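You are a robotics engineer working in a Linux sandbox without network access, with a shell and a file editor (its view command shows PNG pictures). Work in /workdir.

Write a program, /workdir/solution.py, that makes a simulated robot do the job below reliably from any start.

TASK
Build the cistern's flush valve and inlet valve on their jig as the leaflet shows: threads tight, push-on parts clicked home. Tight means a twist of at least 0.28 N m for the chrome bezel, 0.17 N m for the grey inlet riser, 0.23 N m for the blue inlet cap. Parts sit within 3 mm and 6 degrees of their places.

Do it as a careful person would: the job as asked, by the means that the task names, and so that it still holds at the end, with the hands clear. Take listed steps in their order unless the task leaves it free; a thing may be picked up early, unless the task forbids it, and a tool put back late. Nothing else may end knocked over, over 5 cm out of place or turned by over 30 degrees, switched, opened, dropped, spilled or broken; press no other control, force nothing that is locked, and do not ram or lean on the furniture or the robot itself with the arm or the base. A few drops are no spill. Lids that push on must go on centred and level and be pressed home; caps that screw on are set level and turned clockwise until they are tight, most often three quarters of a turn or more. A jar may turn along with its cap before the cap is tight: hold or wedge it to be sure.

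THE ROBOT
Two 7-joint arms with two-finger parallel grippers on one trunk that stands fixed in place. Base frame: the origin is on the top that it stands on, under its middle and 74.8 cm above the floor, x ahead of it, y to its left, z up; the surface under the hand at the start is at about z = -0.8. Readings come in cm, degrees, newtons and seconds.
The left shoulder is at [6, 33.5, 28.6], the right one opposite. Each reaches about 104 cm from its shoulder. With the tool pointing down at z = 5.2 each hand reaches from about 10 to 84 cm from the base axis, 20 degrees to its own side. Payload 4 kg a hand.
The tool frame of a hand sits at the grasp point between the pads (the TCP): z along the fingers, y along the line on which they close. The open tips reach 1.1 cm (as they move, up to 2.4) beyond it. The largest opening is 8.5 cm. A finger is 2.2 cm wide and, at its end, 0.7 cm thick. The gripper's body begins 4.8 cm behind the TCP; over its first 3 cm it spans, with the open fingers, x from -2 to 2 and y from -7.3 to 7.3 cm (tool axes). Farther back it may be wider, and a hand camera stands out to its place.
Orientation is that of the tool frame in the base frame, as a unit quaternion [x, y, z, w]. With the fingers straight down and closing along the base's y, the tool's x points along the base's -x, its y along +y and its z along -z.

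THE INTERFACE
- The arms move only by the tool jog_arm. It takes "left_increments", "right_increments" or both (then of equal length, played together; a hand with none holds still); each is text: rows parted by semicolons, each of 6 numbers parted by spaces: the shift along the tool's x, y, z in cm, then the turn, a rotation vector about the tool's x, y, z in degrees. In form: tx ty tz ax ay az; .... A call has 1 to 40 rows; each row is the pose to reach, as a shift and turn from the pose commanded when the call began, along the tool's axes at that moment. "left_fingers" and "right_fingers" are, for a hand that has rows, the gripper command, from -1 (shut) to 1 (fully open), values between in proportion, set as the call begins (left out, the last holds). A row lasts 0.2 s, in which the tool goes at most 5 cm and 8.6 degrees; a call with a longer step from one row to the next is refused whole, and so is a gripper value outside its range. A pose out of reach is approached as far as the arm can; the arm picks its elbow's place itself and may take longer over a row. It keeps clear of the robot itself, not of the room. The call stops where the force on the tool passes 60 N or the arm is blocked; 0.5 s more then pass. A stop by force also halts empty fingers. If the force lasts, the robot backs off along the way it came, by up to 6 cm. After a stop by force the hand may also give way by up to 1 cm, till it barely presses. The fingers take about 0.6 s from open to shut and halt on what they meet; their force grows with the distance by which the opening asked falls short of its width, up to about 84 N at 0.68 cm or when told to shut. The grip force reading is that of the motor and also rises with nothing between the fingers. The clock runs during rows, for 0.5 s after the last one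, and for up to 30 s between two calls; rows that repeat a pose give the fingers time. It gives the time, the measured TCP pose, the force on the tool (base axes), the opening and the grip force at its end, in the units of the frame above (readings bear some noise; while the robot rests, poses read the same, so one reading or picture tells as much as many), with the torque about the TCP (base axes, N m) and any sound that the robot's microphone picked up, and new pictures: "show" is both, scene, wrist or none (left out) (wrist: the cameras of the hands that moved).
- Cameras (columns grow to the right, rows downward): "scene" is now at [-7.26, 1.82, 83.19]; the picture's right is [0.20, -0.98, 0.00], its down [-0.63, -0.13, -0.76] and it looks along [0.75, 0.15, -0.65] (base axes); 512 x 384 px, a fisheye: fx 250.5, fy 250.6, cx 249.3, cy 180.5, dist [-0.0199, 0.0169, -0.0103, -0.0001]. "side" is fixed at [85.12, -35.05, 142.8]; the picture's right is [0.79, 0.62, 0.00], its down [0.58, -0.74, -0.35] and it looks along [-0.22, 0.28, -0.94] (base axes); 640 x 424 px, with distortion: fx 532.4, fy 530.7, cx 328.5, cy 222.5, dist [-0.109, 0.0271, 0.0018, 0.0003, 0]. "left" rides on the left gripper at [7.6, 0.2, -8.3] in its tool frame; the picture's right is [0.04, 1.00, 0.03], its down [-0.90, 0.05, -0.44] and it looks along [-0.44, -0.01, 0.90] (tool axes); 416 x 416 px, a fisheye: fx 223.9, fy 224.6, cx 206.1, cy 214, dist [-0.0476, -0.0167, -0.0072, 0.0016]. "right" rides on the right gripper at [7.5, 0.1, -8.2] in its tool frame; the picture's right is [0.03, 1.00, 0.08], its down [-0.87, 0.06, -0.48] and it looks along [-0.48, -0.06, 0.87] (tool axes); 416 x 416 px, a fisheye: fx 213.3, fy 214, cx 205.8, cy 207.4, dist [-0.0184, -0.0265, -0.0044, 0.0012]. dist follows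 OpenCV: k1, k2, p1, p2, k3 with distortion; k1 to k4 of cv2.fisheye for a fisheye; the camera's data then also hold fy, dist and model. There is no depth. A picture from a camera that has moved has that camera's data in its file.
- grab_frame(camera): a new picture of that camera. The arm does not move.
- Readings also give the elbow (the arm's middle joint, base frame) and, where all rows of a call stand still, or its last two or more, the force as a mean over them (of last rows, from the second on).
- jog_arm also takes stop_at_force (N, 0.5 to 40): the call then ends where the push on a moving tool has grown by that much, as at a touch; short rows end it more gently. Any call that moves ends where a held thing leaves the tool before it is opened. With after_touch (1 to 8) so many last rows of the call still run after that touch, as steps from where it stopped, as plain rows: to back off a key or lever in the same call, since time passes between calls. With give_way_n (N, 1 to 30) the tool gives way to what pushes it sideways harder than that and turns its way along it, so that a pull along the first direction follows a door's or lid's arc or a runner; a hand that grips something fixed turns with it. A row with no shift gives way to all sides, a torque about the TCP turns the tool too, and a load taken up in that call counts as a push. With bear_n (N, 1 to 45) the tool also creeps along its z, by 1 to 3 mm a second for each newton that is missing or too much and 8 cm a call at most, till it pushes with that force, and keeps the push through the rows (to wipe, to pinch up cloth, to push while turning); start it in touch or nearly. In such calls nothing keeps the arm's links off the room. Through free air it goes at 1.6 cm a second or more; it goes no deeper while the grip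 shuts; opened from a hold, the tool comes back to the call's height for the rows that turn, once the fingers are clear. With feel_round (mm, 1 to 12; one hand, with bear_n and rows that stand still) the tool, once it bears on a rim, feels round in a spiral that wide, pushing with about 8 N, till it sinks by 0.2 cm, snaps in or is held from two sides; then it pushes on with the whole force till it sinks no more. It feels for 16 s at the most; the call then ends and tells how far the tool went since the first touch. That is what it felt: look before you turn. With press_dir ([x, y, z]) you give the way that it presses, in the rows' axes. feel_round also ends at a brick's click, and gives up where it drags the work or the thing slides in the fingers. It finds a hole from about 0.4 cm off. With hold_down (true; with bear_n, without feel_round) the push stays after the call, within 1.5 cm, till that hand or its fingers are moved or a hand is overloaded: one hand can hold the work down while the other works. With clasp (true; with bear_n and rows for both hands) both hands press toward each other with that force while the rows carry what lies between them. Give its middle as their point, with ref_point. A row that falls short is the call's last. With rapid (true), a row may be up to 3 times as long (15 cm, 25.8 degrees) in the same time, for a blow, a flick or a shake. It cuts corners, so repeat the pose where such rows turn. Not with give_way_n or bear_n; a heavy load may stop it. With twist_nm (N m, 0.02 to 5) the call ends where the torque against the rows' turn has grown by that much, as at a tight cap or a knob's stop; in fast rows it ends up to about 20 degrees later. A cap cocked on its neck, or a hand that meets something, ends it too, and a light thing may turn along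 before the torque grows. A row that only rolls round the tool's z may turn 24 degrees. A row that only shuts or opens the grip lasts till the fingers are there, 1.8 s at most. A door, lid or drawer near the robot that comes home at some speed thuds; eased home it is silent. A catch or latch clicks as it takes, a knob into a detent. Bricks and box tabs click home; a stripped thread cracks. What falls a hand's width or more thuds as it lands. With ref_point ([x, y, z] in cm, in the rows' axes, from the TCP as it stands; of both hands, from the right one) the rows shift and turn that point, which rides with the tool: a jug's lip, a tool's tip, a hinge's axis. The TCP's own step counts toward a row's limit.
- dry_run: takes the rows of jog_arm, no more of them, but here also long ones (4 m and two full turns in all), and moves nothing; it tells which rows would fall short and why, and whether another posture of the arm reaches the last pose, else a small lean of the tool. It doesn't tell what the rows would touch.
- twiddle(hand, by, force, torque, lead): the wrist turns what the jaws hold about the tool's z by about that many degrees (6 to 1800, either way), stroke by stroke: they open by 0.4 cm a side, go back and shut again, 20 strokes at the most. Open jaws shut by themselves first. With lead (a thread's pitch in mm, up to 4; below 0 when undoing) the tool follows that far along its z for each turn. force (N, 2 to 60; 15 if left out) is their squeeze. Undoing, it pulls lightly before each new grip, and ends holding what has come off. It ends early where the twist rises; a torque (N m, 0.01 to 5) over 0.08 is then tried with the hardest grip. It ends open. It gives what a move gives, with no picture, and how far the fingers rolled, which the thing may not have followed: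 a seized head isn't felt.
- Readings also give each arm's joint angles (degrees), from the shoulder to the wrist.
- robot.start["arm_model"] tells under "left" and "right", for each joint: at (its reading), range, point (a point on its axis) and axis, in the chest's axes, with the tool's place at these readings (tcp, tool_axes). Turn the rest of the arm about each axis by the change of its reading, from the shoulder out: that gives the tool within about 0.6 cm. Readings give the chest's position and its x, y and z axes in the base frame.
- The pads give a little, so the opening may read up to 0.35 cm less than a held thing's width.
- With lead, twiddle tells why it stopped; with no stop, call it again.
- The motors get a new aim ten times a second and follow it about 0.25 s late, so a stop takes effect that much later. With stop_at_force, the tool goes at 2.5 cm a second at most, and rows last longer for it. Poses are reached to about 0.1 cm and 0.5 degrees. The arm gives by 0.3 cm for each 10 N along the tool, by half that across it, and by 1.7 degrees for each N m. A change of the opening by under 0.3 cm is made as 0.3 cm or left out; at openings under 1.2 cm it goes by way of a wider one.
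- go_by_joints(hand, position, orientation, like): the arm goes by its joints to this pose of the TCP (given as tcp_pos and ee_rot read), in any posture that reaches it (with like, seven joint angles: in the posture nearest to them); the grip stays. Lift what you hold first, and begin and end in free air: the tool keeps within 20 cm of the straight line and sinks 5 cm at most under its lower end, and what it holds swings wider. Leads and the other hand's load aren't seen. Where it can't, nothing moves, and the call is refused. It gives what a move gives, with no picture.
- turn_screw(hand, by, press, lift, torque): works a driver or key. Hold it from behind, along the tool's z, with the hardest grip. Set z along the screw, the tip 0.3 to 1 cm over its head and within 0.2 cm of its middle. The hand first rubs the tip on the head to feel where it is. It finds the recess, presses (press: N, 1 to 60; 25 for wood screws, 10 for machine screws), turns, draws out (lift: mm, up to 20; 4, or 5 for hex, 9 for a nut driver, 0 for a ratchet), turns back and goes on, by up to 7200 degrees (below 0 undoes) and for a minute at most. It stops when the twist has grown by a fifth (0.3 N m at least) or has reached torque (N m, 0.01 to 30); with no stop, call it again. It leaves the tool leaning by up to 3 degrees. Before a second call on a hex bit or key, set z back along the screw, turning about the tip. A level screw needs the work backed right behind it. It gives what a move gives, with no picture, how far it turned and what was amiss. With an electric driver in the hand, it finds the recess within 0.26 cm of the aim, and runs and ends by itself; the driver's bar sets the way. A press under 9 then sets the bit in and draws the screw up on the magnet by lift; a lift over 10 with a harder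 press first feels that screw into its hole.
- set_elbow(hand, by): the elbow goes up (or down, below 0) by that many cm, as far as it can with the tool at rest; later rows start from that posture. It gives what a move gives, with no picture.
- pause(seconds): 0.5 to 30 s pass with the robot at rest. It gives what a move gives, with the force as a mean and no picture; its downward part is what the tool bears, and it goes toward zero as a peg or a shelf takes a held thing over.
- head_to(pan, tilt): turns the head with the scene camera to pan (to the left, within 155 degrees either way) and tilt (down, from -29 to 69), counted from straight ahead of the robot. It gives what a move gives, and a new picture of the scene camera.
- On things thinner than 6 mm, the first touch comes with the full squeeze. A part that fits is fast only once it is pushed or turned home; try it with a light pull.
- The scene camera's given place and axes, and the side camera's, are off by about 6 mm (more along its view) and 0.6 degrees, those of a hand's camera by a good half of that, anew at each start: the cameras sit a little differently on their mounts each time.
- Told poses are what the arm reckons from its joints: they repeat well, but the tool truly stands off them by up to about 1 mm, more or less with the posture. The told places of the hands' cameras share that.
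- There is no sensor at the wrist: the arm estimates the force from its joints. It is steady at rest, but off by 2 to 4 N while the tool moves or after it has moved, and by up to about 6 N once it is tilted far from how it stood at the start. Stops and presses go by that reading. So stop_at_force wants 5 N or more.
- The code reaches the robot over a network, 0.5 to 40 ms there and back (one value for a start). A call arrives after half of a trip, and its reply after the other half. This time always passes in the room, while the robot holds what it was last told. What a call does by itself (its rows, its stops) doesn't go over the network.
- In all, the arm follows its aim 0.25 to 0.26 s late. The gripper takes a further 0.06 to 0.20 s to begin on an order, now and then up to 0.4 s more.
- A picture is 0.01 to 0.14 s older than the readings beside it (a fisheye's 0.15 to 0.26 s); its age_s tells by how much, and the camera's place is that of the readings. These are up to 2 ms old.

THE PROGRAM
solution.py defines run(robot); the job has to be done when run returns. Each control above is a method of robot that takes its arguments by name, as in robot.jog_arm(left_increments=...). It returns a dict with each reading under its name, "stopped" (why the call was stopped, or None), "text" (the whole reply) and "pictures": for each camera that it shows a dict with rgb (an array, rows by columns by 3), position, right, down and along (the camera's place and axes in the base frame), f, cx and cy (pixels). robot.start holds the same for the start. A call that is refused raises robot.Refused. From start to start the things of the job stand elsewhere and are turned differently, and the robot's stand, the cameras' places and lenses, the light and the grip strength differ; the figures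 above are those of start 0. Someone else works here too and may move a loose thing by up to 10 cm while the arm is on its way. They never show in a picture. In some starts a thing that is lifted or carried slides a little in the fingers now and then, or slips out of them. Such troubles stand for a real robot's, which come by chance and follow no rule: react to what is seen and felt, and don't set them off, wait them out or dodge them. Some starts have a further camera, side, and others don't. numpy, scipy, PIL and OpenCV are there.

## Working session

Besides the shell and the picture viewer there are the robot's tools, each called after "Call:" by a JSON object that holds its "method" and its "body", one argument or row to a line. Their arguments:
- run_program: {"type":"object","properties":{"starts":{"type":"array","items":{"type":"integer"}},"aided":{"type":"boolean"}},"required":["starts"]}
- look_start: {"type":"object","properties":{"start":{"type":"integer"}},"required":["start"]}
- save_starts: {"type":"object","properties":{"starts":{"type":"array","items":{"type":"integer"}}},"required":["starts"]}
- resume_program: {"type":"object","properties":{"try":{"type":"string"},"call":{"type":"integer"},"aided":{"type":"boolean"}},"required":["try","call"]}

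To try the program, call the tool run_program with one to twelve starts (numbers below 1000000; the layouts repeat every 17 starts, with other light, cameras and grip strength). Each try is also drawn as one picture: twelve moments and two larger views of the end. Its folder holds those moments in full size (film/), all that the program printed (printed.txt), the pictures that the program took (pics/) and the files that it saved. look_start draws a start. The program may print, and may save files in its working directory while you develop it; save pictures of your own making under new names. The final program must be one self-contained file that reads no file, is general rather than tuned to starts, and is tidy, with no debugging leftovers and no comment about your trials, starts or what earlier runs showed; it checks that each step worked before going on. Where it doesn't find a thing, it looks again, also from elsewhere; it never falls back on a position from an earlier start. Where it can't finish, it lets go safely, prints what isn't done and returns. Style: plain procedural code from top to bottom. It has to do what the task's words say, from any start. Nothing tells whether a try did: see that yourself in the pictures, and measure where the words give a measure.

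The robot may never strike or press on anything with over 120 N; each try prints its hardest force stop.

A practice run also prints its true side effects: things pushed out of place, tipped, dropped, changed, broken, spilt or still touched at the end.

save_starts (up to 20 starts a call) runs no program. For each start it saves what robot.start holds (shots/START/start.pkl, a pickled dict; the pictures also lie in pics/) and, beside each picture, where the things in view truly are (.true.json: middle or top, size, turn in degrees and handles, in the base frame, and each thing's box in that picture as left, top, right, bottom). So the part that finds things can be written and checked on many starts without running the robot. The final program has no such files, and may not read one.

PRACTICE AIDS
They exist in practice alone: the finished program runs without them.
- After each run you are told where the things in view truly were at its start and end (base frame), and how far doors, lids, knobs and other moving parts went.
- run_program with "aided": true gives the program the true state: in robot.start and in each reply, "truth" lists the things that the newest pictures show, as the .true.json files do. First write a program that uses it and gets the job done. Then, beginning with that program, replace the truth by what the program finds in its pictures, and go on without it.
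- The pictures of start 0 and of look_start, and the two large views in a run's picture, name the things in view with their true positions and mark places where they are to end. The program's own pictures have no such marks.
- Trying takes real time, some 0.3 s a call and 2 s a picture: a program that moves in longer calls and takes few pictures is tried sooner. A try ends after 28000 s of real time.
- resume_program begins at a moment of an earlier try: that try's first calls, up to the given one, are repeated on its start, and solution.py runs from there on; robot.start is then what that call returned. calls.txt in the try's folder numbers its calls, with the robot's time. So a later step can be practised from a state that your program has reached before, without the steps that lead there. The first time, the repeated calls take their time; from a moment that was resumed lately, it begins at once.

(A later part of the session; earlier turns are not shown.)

```bash
cd /workdir/dev && cat p3_see.py
```

```text
# ---------------------------------------------------------------- pictures

def project(view, points):
    """Pixels of base-frame points in a hand camera's fisheye picture."""
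    local = (points - view["eye"]) @ view["axes"]
    out = np.hypot(local[..., 0], local[..., 1]) + 1e-9
    angle = np.arctan2(out, local[..., 2])
    k, square = view["dist"], angle * angle
    bent = angle * (1 + square * (k[0] + square * (k[1] + square * (k[2] + square * k[3]))))
    bent = np.where(angle > 1.25, 10.0, bent)
    return local[..., :2] * (bent / out)[..., None] * view["focal"] + view["centre"]


def sample(image, pixels):
    """Interpolated values at pixels of any array shape; zero outside the image."""
    flat = pixels.reshape(-1, 2).astype(np.float32)
    grid = np.zeros((len(flat) // 256 + 1, 256, 2), np.float32)
    grid.reshape(-1, 2)[:len(flat)] = flat
    values = cv2.remap(image, grid, None, cv2.INTER_LINEAR)
    return values.reshape((-1,) + image.shape[2:])[:len(flat)].reshape(pixels.shape[:-1] + image.shape[2:])


def blur(image, sigma):
    return cv2.GaussianBlur(image, (0, 0), sigma)


def mount(view, error):
    """Sets a view's true place from the told one and the error of the camera's mount."""
    view["eye"] = view["told_eye"] + view["told_axes"] @ error[:3]
    view["axes"] = view["told_axes"] @ turned(error[3:6])


def mask_gripper(view):
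    """Marks the pixels that show the room, not the own gripper or the lens's dark border."""
    rows, columns = np.indices(view["log"].shape[:2])
    free = (np.hypot(columns - view["centre"][0], rows - view["centre"][1]) < 1.04 * view["focal"][0]).astype(np.uint8)
    half, tip = view["width"] / 2, tip_reach(view["width"])
    pad = [(x, y, z) for x in (-1.15, 1.15) for y in (half, half + 1.1) for z in (tip, tip - 4)]
    joint = [(x, y, z) for x in (-2, 2) for y in (half - 0.1, half + 3.4) for z in (tip - 3.9, tip - 6)]
    knuckle = [(x, y, -8.0) for x in (-2, 2) for y in (0.3, 4.0, 7.6)]
    palm = [(x, y, z) for x in (-3, 0, 3) for y in (0, 2, 4) for z in (-5.5, -9)]
    for corners, side in itertools.product((pad, joint + knuckle, palm), (-1, 1)):
        corners = np.array(corners) * [1, side, 1]
        between = (corners[:, None] + (corners - corners[:, None]) * np.linspace(0, 1, 9)[:, None, None, None])
        pixels = project(view, between.reshape(-1, 3) @ view["tool"].T + view["tcp"])
        pixels = pixels[np.abs(pixels - view["centre"]).max(axis=1) < 600]
        if len(pixels) > 2:
            cv2.fillConvexPoly(free, cv2.convexHull(np.round(pixels).astype(np.int32)), 0)
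    view["free"] = cv2.erode(free, np.ones((3, 3), np.uint8), borderValue=0).astype(np.float32)


def make_view(hand, picture):
    """A picture with its camera, in log colours, and the direction of the edge at each pixel."""
    log = np.log(picture["rgb"].astype(np.float32) + 12.0)
    smooth = blur(log, 0.7)
    dx, dy = cv2.Sobel(smooth, cv2.CV_32F, 1, 0) / 8, cv2.Sobel(smooth, cv2.CV_32F, 0, 1) / 8
    xx, yy, xy = (dx * dx).mean(axis=2), (dy * dy).mean(axis=2), (dx * dy).mean(axis=2)
    floor = 0.02 ** 2 + (1.2 * np.exp(-smooth.mean(axis=2))) ** 2
    tcp, tool = pose_of(hand)
    view = {"hand": hand, "tcp": tcp, "tool": tool, "width": opening(hand), "log": log,
            "tone": blur(picture["rgb"].astype(np.float32), 0.6),
            "edge": np.dstack([xx - yy, 2 * xy]) / (xx + yy + floor)[..., None],
            "told_eye": np.array(picture["position"], float),
            "told_axes": np.column_stack([picture["right"], picture["down"], picture["along"]]),
            "focal": np.array([picture["f"], picture["fy"]]),
            "centre": np.array([picture["cx"], picture["cy"]]), "dist": picture["dist"]}
    mount(view, world["mounts"][hand])
    mask_gripper(view)
    return view


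def look(hand):
    """A picture from this hand's camera, once the arm has come to rest."""
    wait()
    return make_view(hand, world["robot"].grab_frame(camera=hand)["pictures"][hand])


# ---------------------------------------------------------------- fitting shapes to edges

def hidden(body, points, eye):
    """Which points the body hides from the eye; all in the body's frame."""
    ray = eye - points
    ray = np.where(np.abs(ray) < 1e-9, 1e-9, ray)
    result = np.zeros(len(points), bool)
    skin = 0.025

    def span(axis, low, high):
        a, b = (low - points[:, axis]) / ray[:, axis], (high - points[:, axis]) / ray[:, axis]
        return np.minimum(a, b), np.maximum(a, b)

    for x, y, low, high, inner, outer in body["rings"]:
        enter, leave = span(2, low + skin, high - skin)
        flat = points[:, :2] - (x, y)
        a, b, c = (ray[:, :2] ** 2).sum(axis=1), (flat * ray[:, :2]).sum(axis=1), (flat ** 2).sum(axis=1)
        root = np.sqrt(np.maximum(b * b - a * (c - (outer - skin) ** 2), 0))
        enter = np.maximum(np.maximum(enter, (-b - root) / a), 0)
        leave = np.minimum(np.minimum(leave, (-b + root) / a), 1)
        farthest = np.maximum(c + enter * (2 * b + enter * a), c + leave * (2 * b + leave * a))
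        result |= (enter < leave) & (farthest > (inner + skin) ** 2)
    for x, y, low, high, half_x, half_y in body["boxes"]:
        spans = np.array([span(0, x - half_x + skin, x + half_x - skin), span(1, y - half_y + skin, y + half_y - skin),
                          span(2, low + skin, high - skin)])
        result |= np.maximum(spans[:, 0].max(axis=0), 0) < np.minimum(spans[:, 1].min(axis=0), 1)
    return result


def outline(body, eye, spacing):
    """Points on the edges and contours that the eye sees of a body, and their directions."""
    points, tangents = [], []

    def line(start, end):
        count = int(np.ceil(np.linalg.norm(np.subtract(end, start)) / spacing))
        points.append(np.linspace(start, end, 2 * count + 1)[1::2])
        tangents.append(np.tile(unit(np.subtract(end, start)), (count, 1)))

    circles = [(x, y, z, r) for x, y, low, high, inner, outer in body["rings"]
               for z in (low, high) for r in (inner, outer) if r > 0]
    for x, y, z, r in circles:
        if circles.count((x, y, z, r)) == 1:
            t = np.linspace(0, 2 * np.pi, max(8, int(2 * np.pi * r / spacing)), endpoint=False)
            points.append(np.c_[x + r * np.cos(t), y + r * np.sin(t), np.full(len(t), z)])
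            tangents.append(np.c_[-np.sin(t), np.cos(t), np.zeros(len(t))])
    for x, y, low, high, _, outer in body["rings"]:
        away = eye[:2] - (x, y)
        if np.linalg.norm(away) > 1.3 * outer:
            for side in (-1, 1):
                touch = (x, y, 0) + outer * level(bearing(away) + side * np.degrees(np.arccos(outer / np.linalg.norm(away))))
                line(touch + low * UP, touch + high * UP)
    for x, y, low, high, half_x, half_y in body["boxes"]:
        corners = [(x + a * half_x, y + b * half_y) for a, b in ((-1, -1), (1, -1), (1, 1), (-1, 1))]
        for i in range(4):
            line(corners[i - 1] + (high,), corners[i] + (high,))
            if high - low > 0.5:
                line(corners[i - 1] + (low,), corners[i] + (low,))
                line(corners[i] + (low,), corners[i] + (high,))
    points, tangents = np.vstack(points), np.vstack(tangents)
    seen = ~hidden(body, points, eye)
    return points[seen], tangents[seen]


def pose_from(part):
    """A part's place as (origin, axes, scale)."""
    return part["foot"], swing(UP, part["axis"]), world["scale"]


def to_body(pose, points):
    return (points - pose[0]) @ pose[1] / pose[2]


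def from_body(pose, points):
    return pose[0] + pose[2] * np.asarray(points, float) @ pose[1].T


def in_sight(view, points, screens):
    """Which points neither the gripper nor any of the screens, pairs of body and pose, hides."""
    seen = sample(view["free"], project(view, points)) > 0.99
    for body, pose in screens:
        seen &= ~hidden(body, to_body(pose, points), to_body(pose, view["eye"]))
    return seen


def seen_edges(view, body, pose, screens=(), pixels_apart=3.0):
    """The body's edge points in sight, their pixels, and their normals in the picture."""
    eye = to_body(pose, view["eye"])
    points, tangents = outline(body, eye, pixels_apart * np.linalg.norm(eye) / view["focal"][0])
    points, tangents = from_body(pose, points), tangents @ pose[1].T
    seen = in_sight(view, points, screens)
    points, tangents = points[seen], tangents[seen]
    pixels = project(view, points)
    along = unit(project(view, points + 0.01 * tangents) - pixels)
    return points, pixels, along[:, ::-1] * [-1, 1]


def edge_match(view, pixels, normals):
    """From -1 to 1 for each pixel: how clearly an edge with this normal passes there."""
    doubled = np.c_[normals[:, 0] ** 2 - normals[:, 1] ** 2, 2 * normals[:, 0] * normals[:, 1]]
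    return (sample(view["edge"], pixels) * doubled).sum(axis=-1)


def nearest_edges(view, pixels, normals, reach):
    """How far along each normal the likeliest edge lies, and how far it can be trusted."""
    offsets = np.arange(-reach - 1.0, reach + 1.01, 0.5)
    spots = pixels[:, None] + offsets[:, None] * normals[:, None]
    along = (normals[:, ::-1] * [-1, 1])[:, None]
    profile = np.mean([sample(view["tone"], spots + s * along) for s in (-1, 0, 1)], axis=0)
    slope = np.linalg.norm(profile[:, 2:] - profile[:, :-2], axis=2)
    offsets = offsets[1:-1]
    peak = np.zeros_like(slope, bool)
    peak[:, 1:-1] = (slope[:, 1:-1] >= slope[:, :-2]) & (slope[:, 1:-1] > slope[:, 2:])
    peak &= sample(view["free"], spots[:, 1:-1]) > 0.99
    clear = slope / (slope + 6.0 + 0.06 * profile[:, 1:-1].mean(axis=2))
    best = np.clip(np.argmax(peak * clear * np.exp(-0.5 * (offsets / reach) ** 2), axis=1), 1, len(offsets) - 2)
    row = np.arange(len(pixels))
    before, at, after = slope[row, best - 1], slope[row, best], slope[row, best + 1]
    fine = 0.25 * (before - after) / np.minimum(before - 2 * at + after, -1e-6)
    return offsets[best] + np.clip(fine, -0.25, 0.25), peak[row, best] * clear[row, best] ** 2


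def edge_score(views, body, pose, screens=()):
    """The share of the body's outline along which the views show an edge."""
    matches = []
    for view in views:
        _, pixels, normals = seen_edges(view, body, pose, screens)
        miss, trust = nearest_edges(view, pixels, normals, 2.0)
        matches.append(np.maximum(edge_match(view, pixels, normals), 0) * (trust > 0) * np.exp(-(miss / 1.6) ** 4))
    matches = np.concatenate(matches)
    return matches.sum() / (len(matches) + 5)


def fit(views, body, pose, doubt, screens=(), frame=None, pivot=None, reaches=(4, 3, 2, 1.5, 1.5)):
    """Moves a body onto the edges in the views.

    doubt holds seven standard deviations of the first guess: the shift and the turn about
    the pivot, both along the frame's axes, and the share by which its size may be off.
    """
    frame = np.eye(3) if frame is None else frame
    pivot = pose[0] if pivot is None else pivot
    doubt = np.array(doubt, float)
    change, now = np.zeros(7), pose
    for reach in reaches:
        slopes, misses, trusts = [], [], []
        for view in views:
            points, pixels, normals = seen_edges(view, body, now, screens)
            miss, trust = nearest_edges(view, pixels, normals, reach)
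            pull = np.stack([((project(view, points + 0.01 * e) - pixels) * normals).sum(axis=1) / 0.01
                             for e in np.eye(3)], axis=1)
            arm = points - pivot - frame @ change[:3]
            slopes.append(np.c_[pull @ frame, np.radians(np.cross(arm, pull) @ frame), (pull * arm).sum(axis=1)])
            misses.append(miss)
            trusts.append(trust)
        slopes, misses, trusts = np.vstack(slopes), np.concatenate(misses), np.concatenate(trusts)
        misses, slopes = misses + slopes @ change, slopes * doubt
        guess = change / np.maximum(doubt, 1e-12)
        for width in (0.6 * reach, 0.4 * reach, 0.3 * reach):
            weight = trusts / (1 + ((misses - slopes @ guess) / width) ** 2) ** 2 / (0.5 * reach) ** 2
            guess = np.linalg.solve((slopes.T * weight) @ slopes + np.eye(7), (slopes.T * weight) @ misses)
        change = guess * doubt
        turn, size = turned(frame @ change[3:6]), 1 + change[6]
        now = (pivot + frame @ change[:3] + size * turn @ (pose[0] - pivot), turn @ pose[1], pose[2] * size)
    return now
```

```bash
cd /workdir/dev && cat p4_room.py
```

```text
# ---------------------------------------------------------------- the bench and what is fixed on it

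def plane_grid(middle, half, cell, height):
    steps = np.arange(-half, half + cell / 2, cell, dtype=np.float32)
    x, y = np.meshgrid(middle[0] + steps, middle[1] + steps)
    return np.dstack([x, y, np.full_like(x, height)])


def plane_map(views, images, grid):
    """The mean at each point of what the views' images hold there."""
    total, count = 0.0, 0.01
    for view, image in zip(views, images):
        pixels = project(view, grid)
        seen = sample(view["free"], pixels)
        total, count = total + seen * sample(image, pixels), count + seen
    return total / count


def peaks(score, apart, count):
    """Rows and columns of the highest local maxima."""
    rows, columns = np.nonzero((score == ndimage.maximum_filter(score, 2 * apart + 1)) & (score > 0))
    best = np.argsort(-score[rows, columns])[:count]
    return list(zip(rows[best], columns[best]))


def tint(log):
    """Brightness, red over green and green over blue."""
    return log @ np.array([[1 / 3, 1, 0], [1 / 3, -1, 1], [1 / 3, 0, -1]], np.float32)


def measure_wood(views):
    """The bench's colour as one camera sees it."""
    grid = plane_grid((38, 0), 24, 1.0, world["bench"])
    colours = [sample(view["log"], project(view, grid))[in_sight(view, grid, ())] for view in views]
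    return np.median(np.vstack(colours), axis=0)


def bare_wood(view):
    off = tint(blur(view["log"], 0.8) - world["wood"][view["hand"]])
    return view["free"] * (np.hypot(off[..., 1], off[..., 2]) < 0.16) * (np.abs(off[..., 0]) < 0.4)


def find_jig(views):
    """The dark plate with the two bosses: its pose and how well it matches."""
    grid = plane_grid((45, 0), 50, 0.5, world["bench"] + 0.8)
    darkness = [np.clip((world["wood"][v["hand"]][0] - v["log"][..., 0]) / 0.6, 0, 1) for v in views]
    dark = plane_map(views, darkness, grid)
    patch, yaws, scores = plane_grid((0, 0), 14, 0.5, 0), np.arange(0, 180, 7.5), []
    for yaw in yaws:
        beyond = (np.abs(patch @ about("z", yaw))[..., :2] - JIG["boxes"][0][4:]).max(axis=2)
        inside, rim = beyond < -0.3, (beyond > 0) & (beyond < 2.5)
        scores.append(cv2.filter2D(dark, -1, inside / inside.sum() - rim / rim.sum()))
    scores, poses = np.array(scores), []
    for (row, column), flip in itertools.product(peaks(scores.max(axis=0), 12, 3), (0, 180)):
        yaw = yaws[np.argmax(scores[:, row, column])] + flip
        pose = (grid[row, column] - 0.8 * UP, about("z", yaw), world["scale"])
        poses.append(fit(views, JIG, pose, (1, 1, 0.5, 0, 0, 5, 0.03), reaches=(5, 4, 3, 3)))
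    return max(poses, key=lambda pose: boss_match(views, pose))


def boss_match(views, pose):
    """How well the jig's outline matches, each view being allowed its own small shift."""
    near = sorted(views, key=lambda v: -len(seen_edges(v, JIG, pose)[0]))[:3]
    return np.mean([edge_score([v], JIG, fit([v], JIG, pose, (0.4, 0.4, 0.4, 0, 0, 1, 0))) for v in near])


def find_leaflet(views, jig):
    """The sheet that leans behind the jig: where paper lies within its border and wood without."""
    def border(inset):
        points = [(x, inset, 0) for x in np.linspace(-19, 19, 8)]
        return points + [(side * (21 - inset), y, 0) for side in (-1, 1) for y in (2, 6, 10, 14)]

    points = np.array(border(1.0) + border(-1.0)) @ about("x", 60).T
    origins = jig[0] + np.array(list(itertools.product(range(-18, 19), range(11, 28), [0.2]))) @ jig[1].T
    paper = [np.clip((world["wood"][v["hand"]] - v["log"]) @ np.float32([1, 0, -1]) / 0.3, 0, 1) for v in views]
    best_score, best = -np.inf, None
    for yaw, size in itertools.product(range(-15, 16, 3), (0.92, 0.98, 1.04, 1.1)):
        axes = jig[1] @ about("z", yaw)
        found = plane_map(views, paper, origins[:, None] + size * points @ axes.T)
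        scores = found[:, :16].mean(axis=1) - found[:, 16:].mean(axis=1)
        if scores.max() > best_score:
            best_score, best = scores.max(), (origins[np.argmax(scores)], axes @ about("x", 60), size)
    return fit(views, SHEET, best, (1, 1, 0.1, 1, 1, 2, 0.03), reaches=(5, 4, 3, 2))


def find_rack(views, jig, side):
    """The rack that is screwed down beside the jig on this side."""
    guess = (jig[0] + jig[1] @ [25.0 * side, 10.5, 0], jig[1], jig[2])
    return fit(views, RACK, guess, (0.3, 0.3, 0, 0, 0, 0.5, 0))


def solids_of(body, pose):
    solids = [drum(from_body(pose, [x, y, low]), from_body(pose, [x, y, high]), outer * pose[2])
              for x, y, low, high, _, outer in body["rings"]]
    for x, y, low, high, half_x, half_y in body["boxes"]:
        half = np.array([half_x, half_y, (high - low) / 2]) * pose[2]
        solids.append(block(from_body(pose, [x, y, (low + high) / 2]), pose[1], half))
    return solids


def map_room(views, jig):
    """Notes all that stays where it is. The jig stands square in the middle of the bench."""
    sheet, racks = find_leaflet(views, jig), [find_rack(views, jig, side) for side in (-1, 1)]
    world.update(jig=jig, racks=racks, scale=jig[2])
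    world["screens"] = [(JIG, jig), (SHEET, sheet)] + [(RACK, rack) for rack in racks]
    solids = [solid for body, pose in world["screens"] for solid in solids_of(body, pose)]
    solids += [block(pose[0], pose[1], np.array([half, 1.1, 0.5]) * pose[2])
               for pose, half in zip([jig] + racks, (11.4, 8.7, 8.7))]
    stand = (sheet[0], about("z", bearing(sheet[1][:, 0])), sheet[2])
    solids += [block(from_body(stand, [0, 20 - half, 0]), stand[1], np.array([21, half, high]) * sheet[2])
               for half, high in ((8, 6), (5, 16), (2.5, 26))]
    solids += [block(jig[0] + jig[1] @ middle, jig[1], half) for middle, half in
               (([0, 52, 0], [99, 10, 200]), ([75, 0, 0], [10, 99, 200]), ([-80, 0, 0], [10, 99, 30]))]
    world["fixtures"] = solids


def grain_on_bench(view, grid, cell):
    """The wood's grain laid on the bench plane, and where it is usable."""
    grey, wood = view["log"].mean(axis=2), view["wood"]
    rays = grid - view["eye"].astype(np.float32)
    distance = np.linalg.norm(rays, axis=2)
    spread = 0.4 * cell * view["focal"][0] / np.median(distance)
    if spread > 0.6:
        grey = blur(grey * wood, spread) / (blur(wood, spread) + 1e-6)
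    pixels = project(view, grid)
    usable = (sample(wood, pixels) > 0.99).astype(np.float32)
    grey = sample(grey, pixels) * usable
    fine, coarse = (blur(grey, s) / (blur(usable, s) + 1e-6) for s in (1.0, 3.0))
    sharp = distance ** 2 / -rays[..., 2] / view["focal"][0] < 3 * cell
    return fine - coarse, cv2.erode(usable, np.ones((3, 3), np.uint8)) * sharp


def pad_offset(view):
    """How far from their true place the open fingers seem to be, along the camera's axes."""
    view = dict(view, free=np.ones_like(view["free"]))
    poses = [(view["tcp"] + view["tool"] @ [x, 0, z], view["tool"][:, [1, 2, 0]], 1.0)
             for x in (-0.1, 0, 0.1) for z in (-0.3, -0.15, 0, 0.15)]
    pose = max(poses, key=lambda pose: edge_score([view], PADS, pose))
    pose = fit([view], PADS, pose, (0.2, 0.2, 0.2, 0, 0, 0, 0), reaches=(4, 3, 2, 2))
    return (pose[0] - view["tcp"]) @ view["told_axes"]


def calibrate(views, middle):
    """The error of one camera's mount, and the bench's height.

    They are those at which the views agree on the wood's grain and show the fingers where they are.
    """
    expected = np.r_[np.zeros(6), world["bench"]]
    doubt = np.array([0.3, 0.3, 0.4, 0.35, 0.35, 0.35, 1.0])
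    guess = expected.copy()
    for view in views:
        view["wood"] = cv2.erode(bare_wood(view), np.ones((7, 7), np.uint8))
    for step, cell in enumerate([0.8] * 6 + [0.4] * 6 + [0.2] * 9 + [0.1] * 4):
        grid = plane_grid(middle, min(30, 200 * cell), cell, guess[6])
        for view in views:
            mount(view, guess)
        if step in (16, 19, 22):
            expected[:3], doubt[:3] = guess[:3] - np.median([pad_offset(v) for v in views], axis=0), 0.003
        prior = np.diag(doubt ** -2)
        grain, weight = np.array([grain_on_bench(view, grid, cell) for view in views]).swapaxes(0, 1)
        weight *= weight.sum(axis=0) >= 2
        mean = (grain * weight).sum(axis=0) / (weight.sum(axis=0) + 1e-6)
        noise = 1.5 * np.median(np.abs(grain - mean)[weight > 0])
        weight /= 1 + ((grain - mean) / (2.5 * noise)) ** 2
        share = weight / (weight.sum(axis=0) + 1e-6)
        mean = (grain * share).sum(axis=0)
        rise_y, rise_x = np.gradient(mean, cell)
        slopes = np.zeros(grain.shape + (7,), np.float32)
        for view, slope in zip(views, slopes):
            rays = grid - view["eye"]
            pull = np.dstack([rise_x, rise_y, -(rise_x * rays[..., 0] + rise_y * rays[..., 1]) / rays[..., 2]])
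            slope[:] = np.dstack([-pull @ view["axes"], -np.radians(np.cross(rays, pull) @ view["axes"]), pull[..., 2]])
        slopes -= (slopes * share[..., None]).sum(axis=0)
        used = weight > 0
        weighted = slopes[used].T * (weight[used] / (12 * noise ** 2)).astype(float)
        guess -= 1.3 * np.linalg.solve(weighted @ slopes[used] + prior,
                                       weighted @ (grain - mean)[used] + prior @ (guess - expected))
    for view in views:
        mount(view, guess)
    return guess[:6], guess[6]


def overview(hand):
    """Pictures of the whole bench from high above."""
    side, views = (1 if hand == "left" else -1), []
    for x, y, heading, lean in ((34, 34, 75, 20), (54, 22, 0, 35), (52, 4, -70, 30), (26, 12, -150, 20)):
        travel(hand, np.array([x, side * y, 34.0]), tool_axes(side * heading, lean))
        views.append(look(hand))
    return views


def close_ups(hand, spot):
    """Pictures of a spot from several sides, as near as there is room."""
    outward, views = bearing(spot - world["arms"][hand]["shoulder"]), []
    for heading, lean in ((-135, 20), (-45, 0), (45, 20), (135, 0)):
        for distance, share in itertools.product((14, 17, 20, 24, 28), (1, 0)):
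            axes = tool_axes(outward + heading, share * lean)
            posture = inverse(hand, spot - distance * axes[:, 2], axes)
            if posture is not None and arm_gap(hand, posture, obstacles(hand)) > 1.0:
                travel(hand, spot - distance * axes[:, 2], axes)
                views.append(look(hand))
                break
    return views


def survey():
    """Looks the bench over, calibrates both hand cameras on it and maps it. Returns the pictures."""
    world["fixtures"] = [block([60, 0, 0], np.eye(3), [42, 70, 29.5])]
    for hand in HANDS:
        glide(hand, np.r_[pose_of(hand)[0][:2], 40.0])
    views = {hand: overview(hand) for hand in HANDS}
    world["wood"] = {hand: measure_wood(views[hand]) for hand in HANDS}
    jig = find_jig(views["left"] + views["right"])
    map_room(views["left"] + views["right"], jig)
    world["fixtures"] += [block([45, 0, 0], np.eye(3), [60, 70, 10.5])]
    world["fixtures"] += [block(rack[0], rack[1], [6, 2, 16]) for rack in world["racks"]]
    heights = []
    for hand in reversed(HANDS):
        park(other(hand))
        views[hand] += close_ups(hand, jig[0])
        world["mounts"][hand], height = calibrate(views[hand], jig[0])
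        heights.append(height)
    world["bench"] = np.mean(heights)
    views = views["left"] + views["right"]
    jig = fit(views, JIG, (np.r_[jig[0][:2], world["bench"]], jig[1], jig[2]),
              (0.5, 0.5, 0, 0, 0, 2, 0.02), reaches=(6, 4, 3, 2, 1.5, 1.5))
    if edge_score(views, JIG, jig) < 0.3:
        raise Trouble("the jig was not found")
    map_room(views, jig)
    return views
```

```bash
cd /workdir/dev && cat p5_parts.py; cat t_search.py; cat off.py; cat dbg.py; cat e6.py
```

```text
# ---------------------------------------------------------------- finding the parts

# Ranges of log brightness, red over green and green over blue, in light that shows the bench as WOOD.
WOOD = np.array([5.07, 0.16, 0.35])
TINTS = {
    "gasket": [(0, 4.1), (-0.05, 0.3), (-0.05, 0.7)],
    "seat": [(4.4, 5.1), (-0.05, 0.1), (-0.05, 0.12)],
    "seal": [(4.1, 4.9), (0.7, 2), (-0.2, 0.8)],
    "tube": [(4.8, 6), (0, 0.13), (0, 0.26)],
    "float": [(3.6, 5), (-1, -0.2), (-1, -0.2)],
    "tower": [(4.8, 6), (0, 0.13), (0, 0.26)],
    "bezel": [(4.4, 6), (-0.05, 0.13), (-0.05, 0.26)],
    "ring": [(4.1, 5.4), (-2, -0.25), (-0.1, 0.3)],
    "button": [(4, 5.3), (-1, -0.2), (0.3, 2)],
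    "riser": [(4.3, 5), (0, 0.12), (0, 0.18)],
    "cup": [(0, 4.3), (-0.05, 0.2), (-0.05, 0.35)],
    "filter": [(4.6, 5.3), (0.03, 0.25), (0.6, 2)],
    "diaphragm": [(4.3, 5), (0.42, 0.75), (0.35, 1.4)],
    "cap": [(3.8, 5), (-1, -0.2), (-1, -0.25)],
}

# How far the axis is from upright when a part lies on its side; the thin rings never do.
LYING = {"seat": 69, "tube": 95, "float": 90, "tower": 90, "bezel": 80, "ring": 90, "button": 90, "riser": 92,
         "cup": 90, "filter": 78, "diaphragm": 90, "cap": 90}
STEMMED = ("tube", "button", "riser", "filter")

# A cap on its head shows all the edges of an upright one; the bezel's reflections fake edges.
UPSIDE_DOWN_ODDS = {"cap": 1.05, "bezel": 0.75}

# The most distinct parts are sought first, so that later ones are not mistaken for them.
SEARCH_ORDER = ("seal", "ring", "float", "cap", "button", "cup", "seat", "tube", "tower", "riser", "diaphragm",
                "filter", "gasket", "bezel")


def score_of(part):
    return part["score"]


def either_way_up(name):
    return len(RINGS[name]) == 1


def flesh(name):
    """Points spread through the part's thick sections, in its own frame and at its true size."""
    rings, k = shape(name)[shape(name)[:, 3] > 0.8], np.arange(36)
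    low, high, inner, outer = rings[k % len(rings)].T
    radius = 0.35 * inner + 0.65 * outer
    return np.c_[radius * np.cos(2.4 * k), radius * np.sin(2.4 * k), low + (high - low) * (0.1 + 0.8 * (k * 0.29 % 1))]


def waist(name):
    """The height of the middle of the part's bulk."""
    low, high, _, outer = shape(name).T
    return np.average((low + high) / 2, weights=(high - low) * outer ** 2)


def middle_of(name, part):
    return part["foot"] + waist(name) * part["axis"]


def likeness(view, name):
    """For each pixel, from 0 to 1, how much it has the part's colour rather than the bench's."""
    wood = tint(world["wood"][view["hand"]])
    colour = tint(blur(view["log"], 0.6))
    unlike_wood = 1 - np.exp(-(((colour - wood) / np.float32([0.7, 0.12, 0.15])) ** 2).sum(axis=2))
    colour -= np.float32((wood - WOOD) * [1, 0.4, 0.5])
    low, high = np.float32(TINTS[name]).T
    excess = (colour - np.clip(colour, low, high)) / np.float32([0.2, 0.08, 0.1])
    return unlike_wood * np.exp(-(excess ** 2).sum(axis=2))


def stands_over(body, pose, spots):
    return np.all(np.abs(to_body(pose, spots))[..., :2] < body["boxes"][0][4:], axis=-1)


def resting(name, spots, axis):
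    """The foot of a part that rests with its middle over these spots: on the bench, the jig's plate or a rack."""
    rings = shape(name)
    lowest = (rings[:, :2] * axis[2] - rings[:, 3:] * np.hypot(axis[0], axis[1])).min()
    on_rack = RACK["boxes"][0][3] * world["scale"]
    if axis[2] > 0.99 and name in STEMMED:
        on_rack -= rings[0, 1]
    ground = JIG["boxes"][0][3] * world["scale"] * stands_over(JIG, world["jig"], spots)
    ground = ground + on_rack * sum(stands_over(RACK, rack, spots) for rack in world["racks"])
    feet = spots - waist(name) * axis
    feet[..., 2] = world["bench"] + ground - lowest
    return feet


def on_open_bench(spots):
    """Which spots are on the bench and under neither the leaflet nor the robot."""
    jig, sheet = world["jig"], world["screens"][1][1]
    from_sheet = (spots - sheet[0]) @ about("z", bearing(sheet[1][:, 0])) / sheet[2]
    free = np.all(np.abs((spots - jig[0]) @ jig[1])[..., :2] < (63, 40), axis=-1)
    free &= (np.abs(from_sheet[..., 0]) > 21) | (from_sheet[..., 1] < 0)
    for hand in HANDS:
        free &= np.abs(spots - world["arms"][hand]["shoulder"])[..., :2].max(axis=-1) > 6
    return free & (np.hypot(spots[..., 0], spots[..., 1]) > 6)


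def screens_for(name):
    return world["screens"] + [(body_of(n), pose_from(part)) for n, part in world["parts"].items() if n != name]


def best_views(views, point, screens, count):
    clear = [view for view in views if in_sight(view, point[None], screens)[0]]
    return sorted(clear, key=lambda view: np.linalg.norm(view["eye"] - point))[:count]


def rim_map(views, grid, cell, radius):
    """For each point of a level grid, how clearly the views show a circle of this radius round it."""
    total, count = 0.0, 0.5
    for view in views:
        pixels = project(view, grid)
        flat = blur(sample(view["log"], pixels), 0.7)
        dx, dy = cv2.Sobel(flat, cv2.CV_32F, 1, 0) / 8, cv2.Sobel(flat, cv2.CV_32F, 0, 1) / 8
        xx, yy, xy = (np.einsum("ijk,ijk->ij", a, b) for a, b in ((dx, dx), (dy, dy), (dx, dy)))
        seen = sample(view["free"], pixels)
        total, count = total + seen / (xx + yy + 0.035 ** 2) * np.array([xx - yy, 2 * xy]), count + seen
    x, y, _ = np.moveaxis(plane_grid((0, 0), cell * (radius // cell + 3), cell, 0), 2, 0)
    ring = np.exp(-((np.hypot(x, y) - radius) / cell) ** 2)
    ring /= ring.sum() * (x * x + y * y + 1e-6)
    return sum(cv2.filter2D(field / count, -1, ring * way) for field, way in zip(total, (x * x - y * y, 2 * x * y)))


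def standing_places(name, views, images, middle, half, axis):
    """Places with the axis straight up or down at which the part's widest rim shows."""
    rings = shape(name)
    radius, along = max((r, z * axis[2]) for low, high, _, r in rings for z in (low, high))
    if name in ("tube", "riser") and axis[2] > 0:
        radius, along = rings[-1, 3], length(name)
    feet = resting(name, plane_grid(middle, half, 0.25, 0), axis).astype(np.float32)
    rims = feet + np.float32(along * UP)
    colour = blur(plane_map(views, images, rims[::2, ::2]), 1.4 * radius)
    score = rim_map(views, rims, 0.25, radius) * np.minimum(0.05 + cv2.resize(colour, rims.shape[1::-1]), 0.25)
    return [{"foot": feet[peak].astype(float), "axis": axis} for peak in peaks(score * on_open_bench(feet), 4, 12)]


def lying_places(name, views, images, middle, half, screens):
    """Places on its side, round the patches of its colour, at which the part's outline shows."""
    tilt, radius, found = np.radians(LYING[name]), shape(name)[:, 3].max(), []
    axes = [level(yaw) * np.sin(tilt) + UP * np.cos(tilt) for yaw in range(0, 180 if either_way_up(name) else 360, 12)]
    grid = middle_of(name, {"foot": resting(name, plane_grid(middle, half, 0.5, 0), axes[0]), "axis": axes[0]})
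    colour = plane_map(views, images, grid)
    patches = (blur(colour, 1.2 * radius) - 0.8 * blur(colour, 4 * radius)) * on_open_bench(grid)
    for peak in peaks(patches, 8, 4):
        near = best_views(views, grid[peak], screens, 3)
        if not near or patches[peak] < 0.3 * patches.max():
            continue
        spots = plane_grid(grid[peak], 0.6 + length(name) / 5, 0.25, 0).reshape(-1, 3)
        for axis in axes:
            feet = resting(name, spots, axis)
            central = {"foot": feet[len(feet) // 2], "axis": axis}
            matches = []
            for view in near:
                points, _, normals = seen_edges(view, body_of(name), pose_from(central), screens, 5.0)
                matches.append(edge_match(view, project(view, points + (feet - central["foot"])[:, None]), normals))
            scores = np.hstack(matches).sum(axis=1) / (np.hstack(matches).shape[1] + 5)
            best = np.argsort(-scores)[:30]
            scores = scores[best] * plane_map(views, images, feet[best, None] + flesh(name) @ swing(UP, axis).T).mean(axis=1)
            found.append({"foot": feet[best[np.argmax(scores)]], "axis": axis, "score": scores.max()})
    return sorted(found, key=score_of)[-10:]


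def settle(name, part, views, screens, spread=0.4):
    """The resting part's place moved onto the edges in the views, with a score from 0 to 1."""
    middle = middle_of(name, part)
    lying = abs(part["axis"][2]) < 0.9
    reach = np.clip(spread * views[0]["focal"][0] / np.linalg.norm(views[0]["eye"] - middle), 2.5, 8)
    pose = fit(views, body_of(name), pose_from(part), (spread, spread, 0.03, 0, 0, 10 * lying, 0), screens,
               pivot=middle, reaches=(reach, 0.8 * reach, 0.5 * reach + 1, 2, 1.5))
    return {"foot": pose[0], "axis": pose[1][:, 2], "score": edge_score(views, body_of(name), pose, screens)}


def colour_share(name, part, views, images):
    return plane_map(views, images, part["foot"] + flesh(name) @ swing(UP, part["axis"]).T).mean()


def overlaps(name, part, screens):
    """Whether much of the part would be inside something else."""
    points = part["foot"] + flesh(name) @ swing(UP, part["axis"]).T
    solids = [solid for body, pose in screens if body is not RACK for solid in solids_of(body, pose)]
    return np.mean(gaps(np.c_[points, np.zeros(len(points))], solids) < 0) > 0.12


def rate(name, place, views, images, screens):
    """A place settled on the views and scored by outline and colour."""
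    near = best_views(views, middle_of(name, place), screens, 8 if name == "tower" else 4)
    if not near or overlaps(name, place, screens):
        return dict(place, score=0.0)
    part = settle(name, place, near, screens)
    share = colour_share(name, part, views, images)
    if name != "bezel":
        part["score"] *= min(0.15 + 3 * share, 0.7 + 0.4 * share)
    return part


def variants(name, part, views):
    """Places nearby for which this one may have been mistaken."""
    foot, axis = part["foot"], part["axis"]
    if abs(axis[2]) > 0.9:
        places = [{"foot": foot + 0.5 * level(way), "axis": axis} for way in (0, 90, 180, 270)]
        return places + [{"foot": foot + 0.7 * UP, "axis": axis}] * (name in STEMMED and len(views) > 2)
    places = [{"foot": foot + by * axis * [1, 1, 0], "axis": axis} for by in (-1, -0.5, 0.5, 1)]
    return places + [{"foot": foot + (length(name) + by) * axis * [1, 1, 0], "axis": axis * [-1, -1, 1]}
                     for by in (-1, 0, 1)]


def polish(name, part, views, images, screens):
    for _ in range(3):
        best = max((rate(name, place, views, images, screens) for place in variants(name, part, views)), key=score_of)
        if best["score"] < part["score"] + 0.01:
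            break
        part = best
    return part


def search(name, views, middle, half):
    """The part's likeliest place within half of middle: standing, lying or upside down. Or None."""
    images, screens, best = [likeness(view, name) for view in views], screens_for(name), {"score": 0.22}
    ways = [(UP, 1.0)] + [(None, 0.95)] * (name in LYING)
    ways += [(-UP, UPSIDE_DOWN_ODDS.get(name, 0.9))] * (not either_way_up(name))
    for axis, odds in ways:
        if best["score"] > 0.55 and odds < 1:
            continue
        if axis is None:
            places = lying_places(name, views, images, middle, half, screens)
        else:
            places = standing_places(name, views, images, middle, half, axis)
        for part in sorted((rate(name, place, views, images, screens) for place in places), key=score_of)[:-3:-1]:
            if part["score"] > 0.5 * best["score"]:
                part = polish(name, part, views, images, screens)
                best = max(best, dict(part, score=odds * part["score"]), key=score_of)
    return best if "foot" in best else None


exec(open('/workdir/dev/off.py').read())
for i in list(R10)[int(sys.argv[1])::2]:
    V,T=load10(i); o=[]; t=time.time()
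    for n in SEARCH_ORDER:
        f=search(n,V,world['jig'][0],55); c=np.array(T[FULL[n]]['centre']); tl=T[FULL[n]].get('tilt') or 0
        ok=lambda f:np.linalg.norm(f['foot']+f['axis']*length(n)/2-c)<.35 and abs(angle_between(f['axis'],UP)-tl)<15
        if f: world['parts'][n]=f
        o.append('%s%s %d'%('' if f and ok(f) else '***',n[:3],f['score']*100 if f else 0))
    print(i,' '.join(o),'%.0fs'%(time.time()-t),flush=True)
    pickle.dump({k: v for k, v in world.items() if k not in ('robot', 'now')},open('/workdir/dev/wp%d.pkl'%i,'wb'))
# offline helpers
import sys,types,time,os; sys.path.insert(0,'/workdir/dev')
import vt, pickle, glob, json
from vt import tile, gam, truth0
for _f in sorted(glob.glob('/workdir/dev/p[0-9]*.py')): exec(compile(open(_f).read(),_f,'exec'))
np.set_printoptions(precision=2,suppress=True,linewidth=170)
FULL={'gasket':'black base gasket','seat':'grey valve seat','seal':'red flush seal','tube':'white overflow tube','float':'blue float','tower':'white valve tower','bezel':'chrome bezel','ring':'teal ring button','button':'green centre button','riser':'grey inlet riser','cup':'black float cup','filter':'yellow inlet filter','diaphragm':'orange diaphragm','cap':'blue inlet cap'}
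SC=np.array([1.005,0.966,1.03,1.026,1.03,1.012,1.035,0.986,0.987,0.984,0.965,1.035,0.973,0.979,1.017,1.021,0.992])/1.0355
def reset():
    world.clear()
    world['robot']=types.SimpleNamespace(start=pickle.load(open('/workdir/shots/1/start.pkl','rb')))
    world['arms']={h:measure_arm(h) for h in HANDS}
    world.update(now=world['robot'].start,held={},parts={},fixtures=[],bench=-0.4,scale=0.966,mounts={h:np.zeros(6) for h in HANDS})
reset()
def mk(c):
    if isinstance(c,str): f=c; c=pickle.load(open(f,'rb')); c['file']=f
    world['now']=c['read']; v=make_view(c['hand'],c); v['rgb']=c['rgb']; v['tag']=c['tag']; v['truth']=c.get('truth'); v['raw']=c; return v
def raw(run,pat='*'): return sorted(glob.glob(f'/workdir/runs/{run}/v*_{pat}.pkl'))
def overlay(v,items,size=300,half=None,screens=(),g=0.65):
    px=[seen_edges(v,b,p,screens,2.0)[1] for b,p in items]; P=np.vstack(px)
    if not len(P): P=project(v,items[0][1][0][None]); P=np.clip(P,0,416)
    c=(P.max(0)+P.min(0))/2; half=half or (P.max(0)-P.min(0)).max()/2*1.15+6
    k=size/2/half; M=np.array([[k,0,size/2-k*c[0]],[0,k,size/2-k*c[1]]])
    m=gam(cv2.warpAffine(v['rgb'],M,(size,size),flags=cv2.INTER_CUBIC),g).copy()
    for q,col in zip(px,[(255,0,255),(0,255,0),(0,255,255),(255,255,0)]*9):
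        for u in q@M[:,:2].T+M[:,2]: cv2.circle(m,(int(round(u[0])),int(round(u[1]))),1,col,-1)
    return m
def label(m,s):
    cv2.putText(m,s,(2,12),0,0.42,(0,0,0),3); cv2.putText(m,s,(2,12),0,0.42,(255,255,0),1); return m
def circle_stats(items,body,xy=False,screens=()):
    """items: (view, pose); prints per circle the best change of radius and height"""
    circles=sorted({(x,y,z,r) for x,y,lo,hi,i,o in body['rings'] for z in (lo,hi) for r in (i,o) if r>0})
    rows={c:[] for c in circles}; sides={(x,y,lo,hi,o):[] for x,y,lo,hi,i,o in body['rings']}
    for v,pose in items:
        P,px,nr=seen_edges(v,body,pose,screens,2.0)
        if not len(P): continue
        miss,tr=nearest_edges(v,px,nr,2.5)
        pull=np.stack([((project(v,P+0.01*e)-px)*nr).sum(1)/0.01 for e in np.eye(3)],1)@pose[1]*pose[2]
        L=to_body(pose,P)
        for c in circles:
            d=L[:,:2]-c[:2]; k=(abs(np.hypot(*d.T)-c[3])<1e-4)&(abs(L[:,2]-c[2])<1e-4)
            rows[c].append(np.c_[(pull[k,:2]*unit(d[k])).sum(1),pull[k,2],pull[k,:2],miss[k],tr[k]])
        for c in sides:
            d=L[:,:2]-c[:2]; k=(abs(np.hypot(*d.T)-c[4])<1e-4)&(L[:,2]>c[2]+1e-3)&(L[:,2]<c[3]-1e-3)
            sides[c].append(miss[k]/(pull[k,:2]*unit(d[k])).sum(1))
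    for c in circles:
        A=np.vstack(rows[c]); n=4 if xy else 2
        if len(A)<15: continue
        x=np.zeros(n)
        for w in (1.5,1,.7,.7,.7):
            W=A[:,5]/(1+((A[:,4]-A[:,:n]@x)/w)**2)**2; x=np.linalg.solve((A[:,:n].T*W)@A[:,:n]+np.eye(n)*30,(A[:,:n].T*W)@A[:,4])
        print('  z%.2f r%.2f:'%(c[2],c[3]),np.round(x,2),'t%.1f'%W.mean(),end=';')
    print('  sides',[(c[4],round(float(np.median(np.concatenate(s))),2)) for c,s in sides.items() if len(np.concatenate(s))])
SURV={int(d.split('start')[1]):os.path.basename(d) for d in glob.glob('/workdir/runs/00[67]_start*')}
SURV=dict(sorted(SURV.items()))
def true_part(t,name):
    L=length(name); c=np.array(t['centre']); tilt=t.get('tilt',0) or 0
    ax=UP if tilt<5 else (-UP if tilt>170 else level(t['yaw']+90)*np.sin(np.radians(tilt))+UP*np.cos(np.radians(tilt)))
    return {'foot':c-ax*L/2,'axis':ax}
R10={i:'010_start%d'%i for i in (0,1,2,4,5,7,8,10,13,14,15,16)}
def load10(i):
    reset(); world.update(pickle.load(open(f'/workdir/dev/w{i}.pkl','rb')))
    V=[mk(f) for f in raw(R10[i])]; T=truth0(i)
    for v in V:
        for t in v['truth']: T[t['name']]=t
    return V,T
def true_bench(T):
    z=[]
    for n in ('seat','float','cup','bezel','ring','cap','diaphragm'):
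        t=T[FULL[n]]; z+=[t['foot_top_z'][0],t['foot_top_z'][1]-length(n),t['centre'][2]-length(n)/2]
    return np.mean(z)
import pickle, sys, time
N=[0]
def look(h, tag=None):
    tag = tag or sys._getframe(1).f_code.co_name.replace('_','')+'-'+world.get('step','')
    wait()
    r = world['robot'].grab_frame(camera=h)
    c = dict(r['pictures'][h]); c['hand'] = h; c['tag'] = tag; c['truth'] = r.get('truth')
    c['read'] = {k: v for k, v in world['now'].items() if k not in ('pictures', 'text', 'truth')}
    c['world'] = {k: v for k, v in world.items() if k not in ('robot', 'now', 'views')}
    pickle.dump(c, open('v%03d_%s.pkl' % (N[0], tag), 'wb')); N[0] += 1
    v=make_view(h,c); v['truth']={t['name']:t for t in (c['truth'] or [])}
    return v
snap=look
FULL={'gasket':'black base gasket','seat':'grey valve seat','seal':'red flush seal','tube':'white overflow tube','float':'blue float','tower':'white valve tower','bezel':'chrome bezel','ring':'teal ring button','button':'green centre button','riser':'grey inlet riser','cup':'black float cup','filter':'yellow inlet filter','diaphragm':'orange diaphragm','cap':'blue inlet cap'}
np.set_printoptions(precision=2,suppress=True,linewidth=170)
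def run(robot):
    world.update(robot=robot, now=robot.start, held={}, parts={}, bench=-0.4, scale=0.97, mounts={h:np.zeros(6) for h in HANDS})
    world['arms']={h:measure_arm(h) for h in HANDS}
    V=survey()
    print(len(V),world['mounts'],round(world['bench'],2),round(world['scale'],3),world['jig'][0],round(edge_score(V,JIG,world['jig']),2),round(time.process_time()))
    pickle.dump({k: v for k, v in world.items() if k not in ('robot', 'now')},open('world.pkl','wb'))
```

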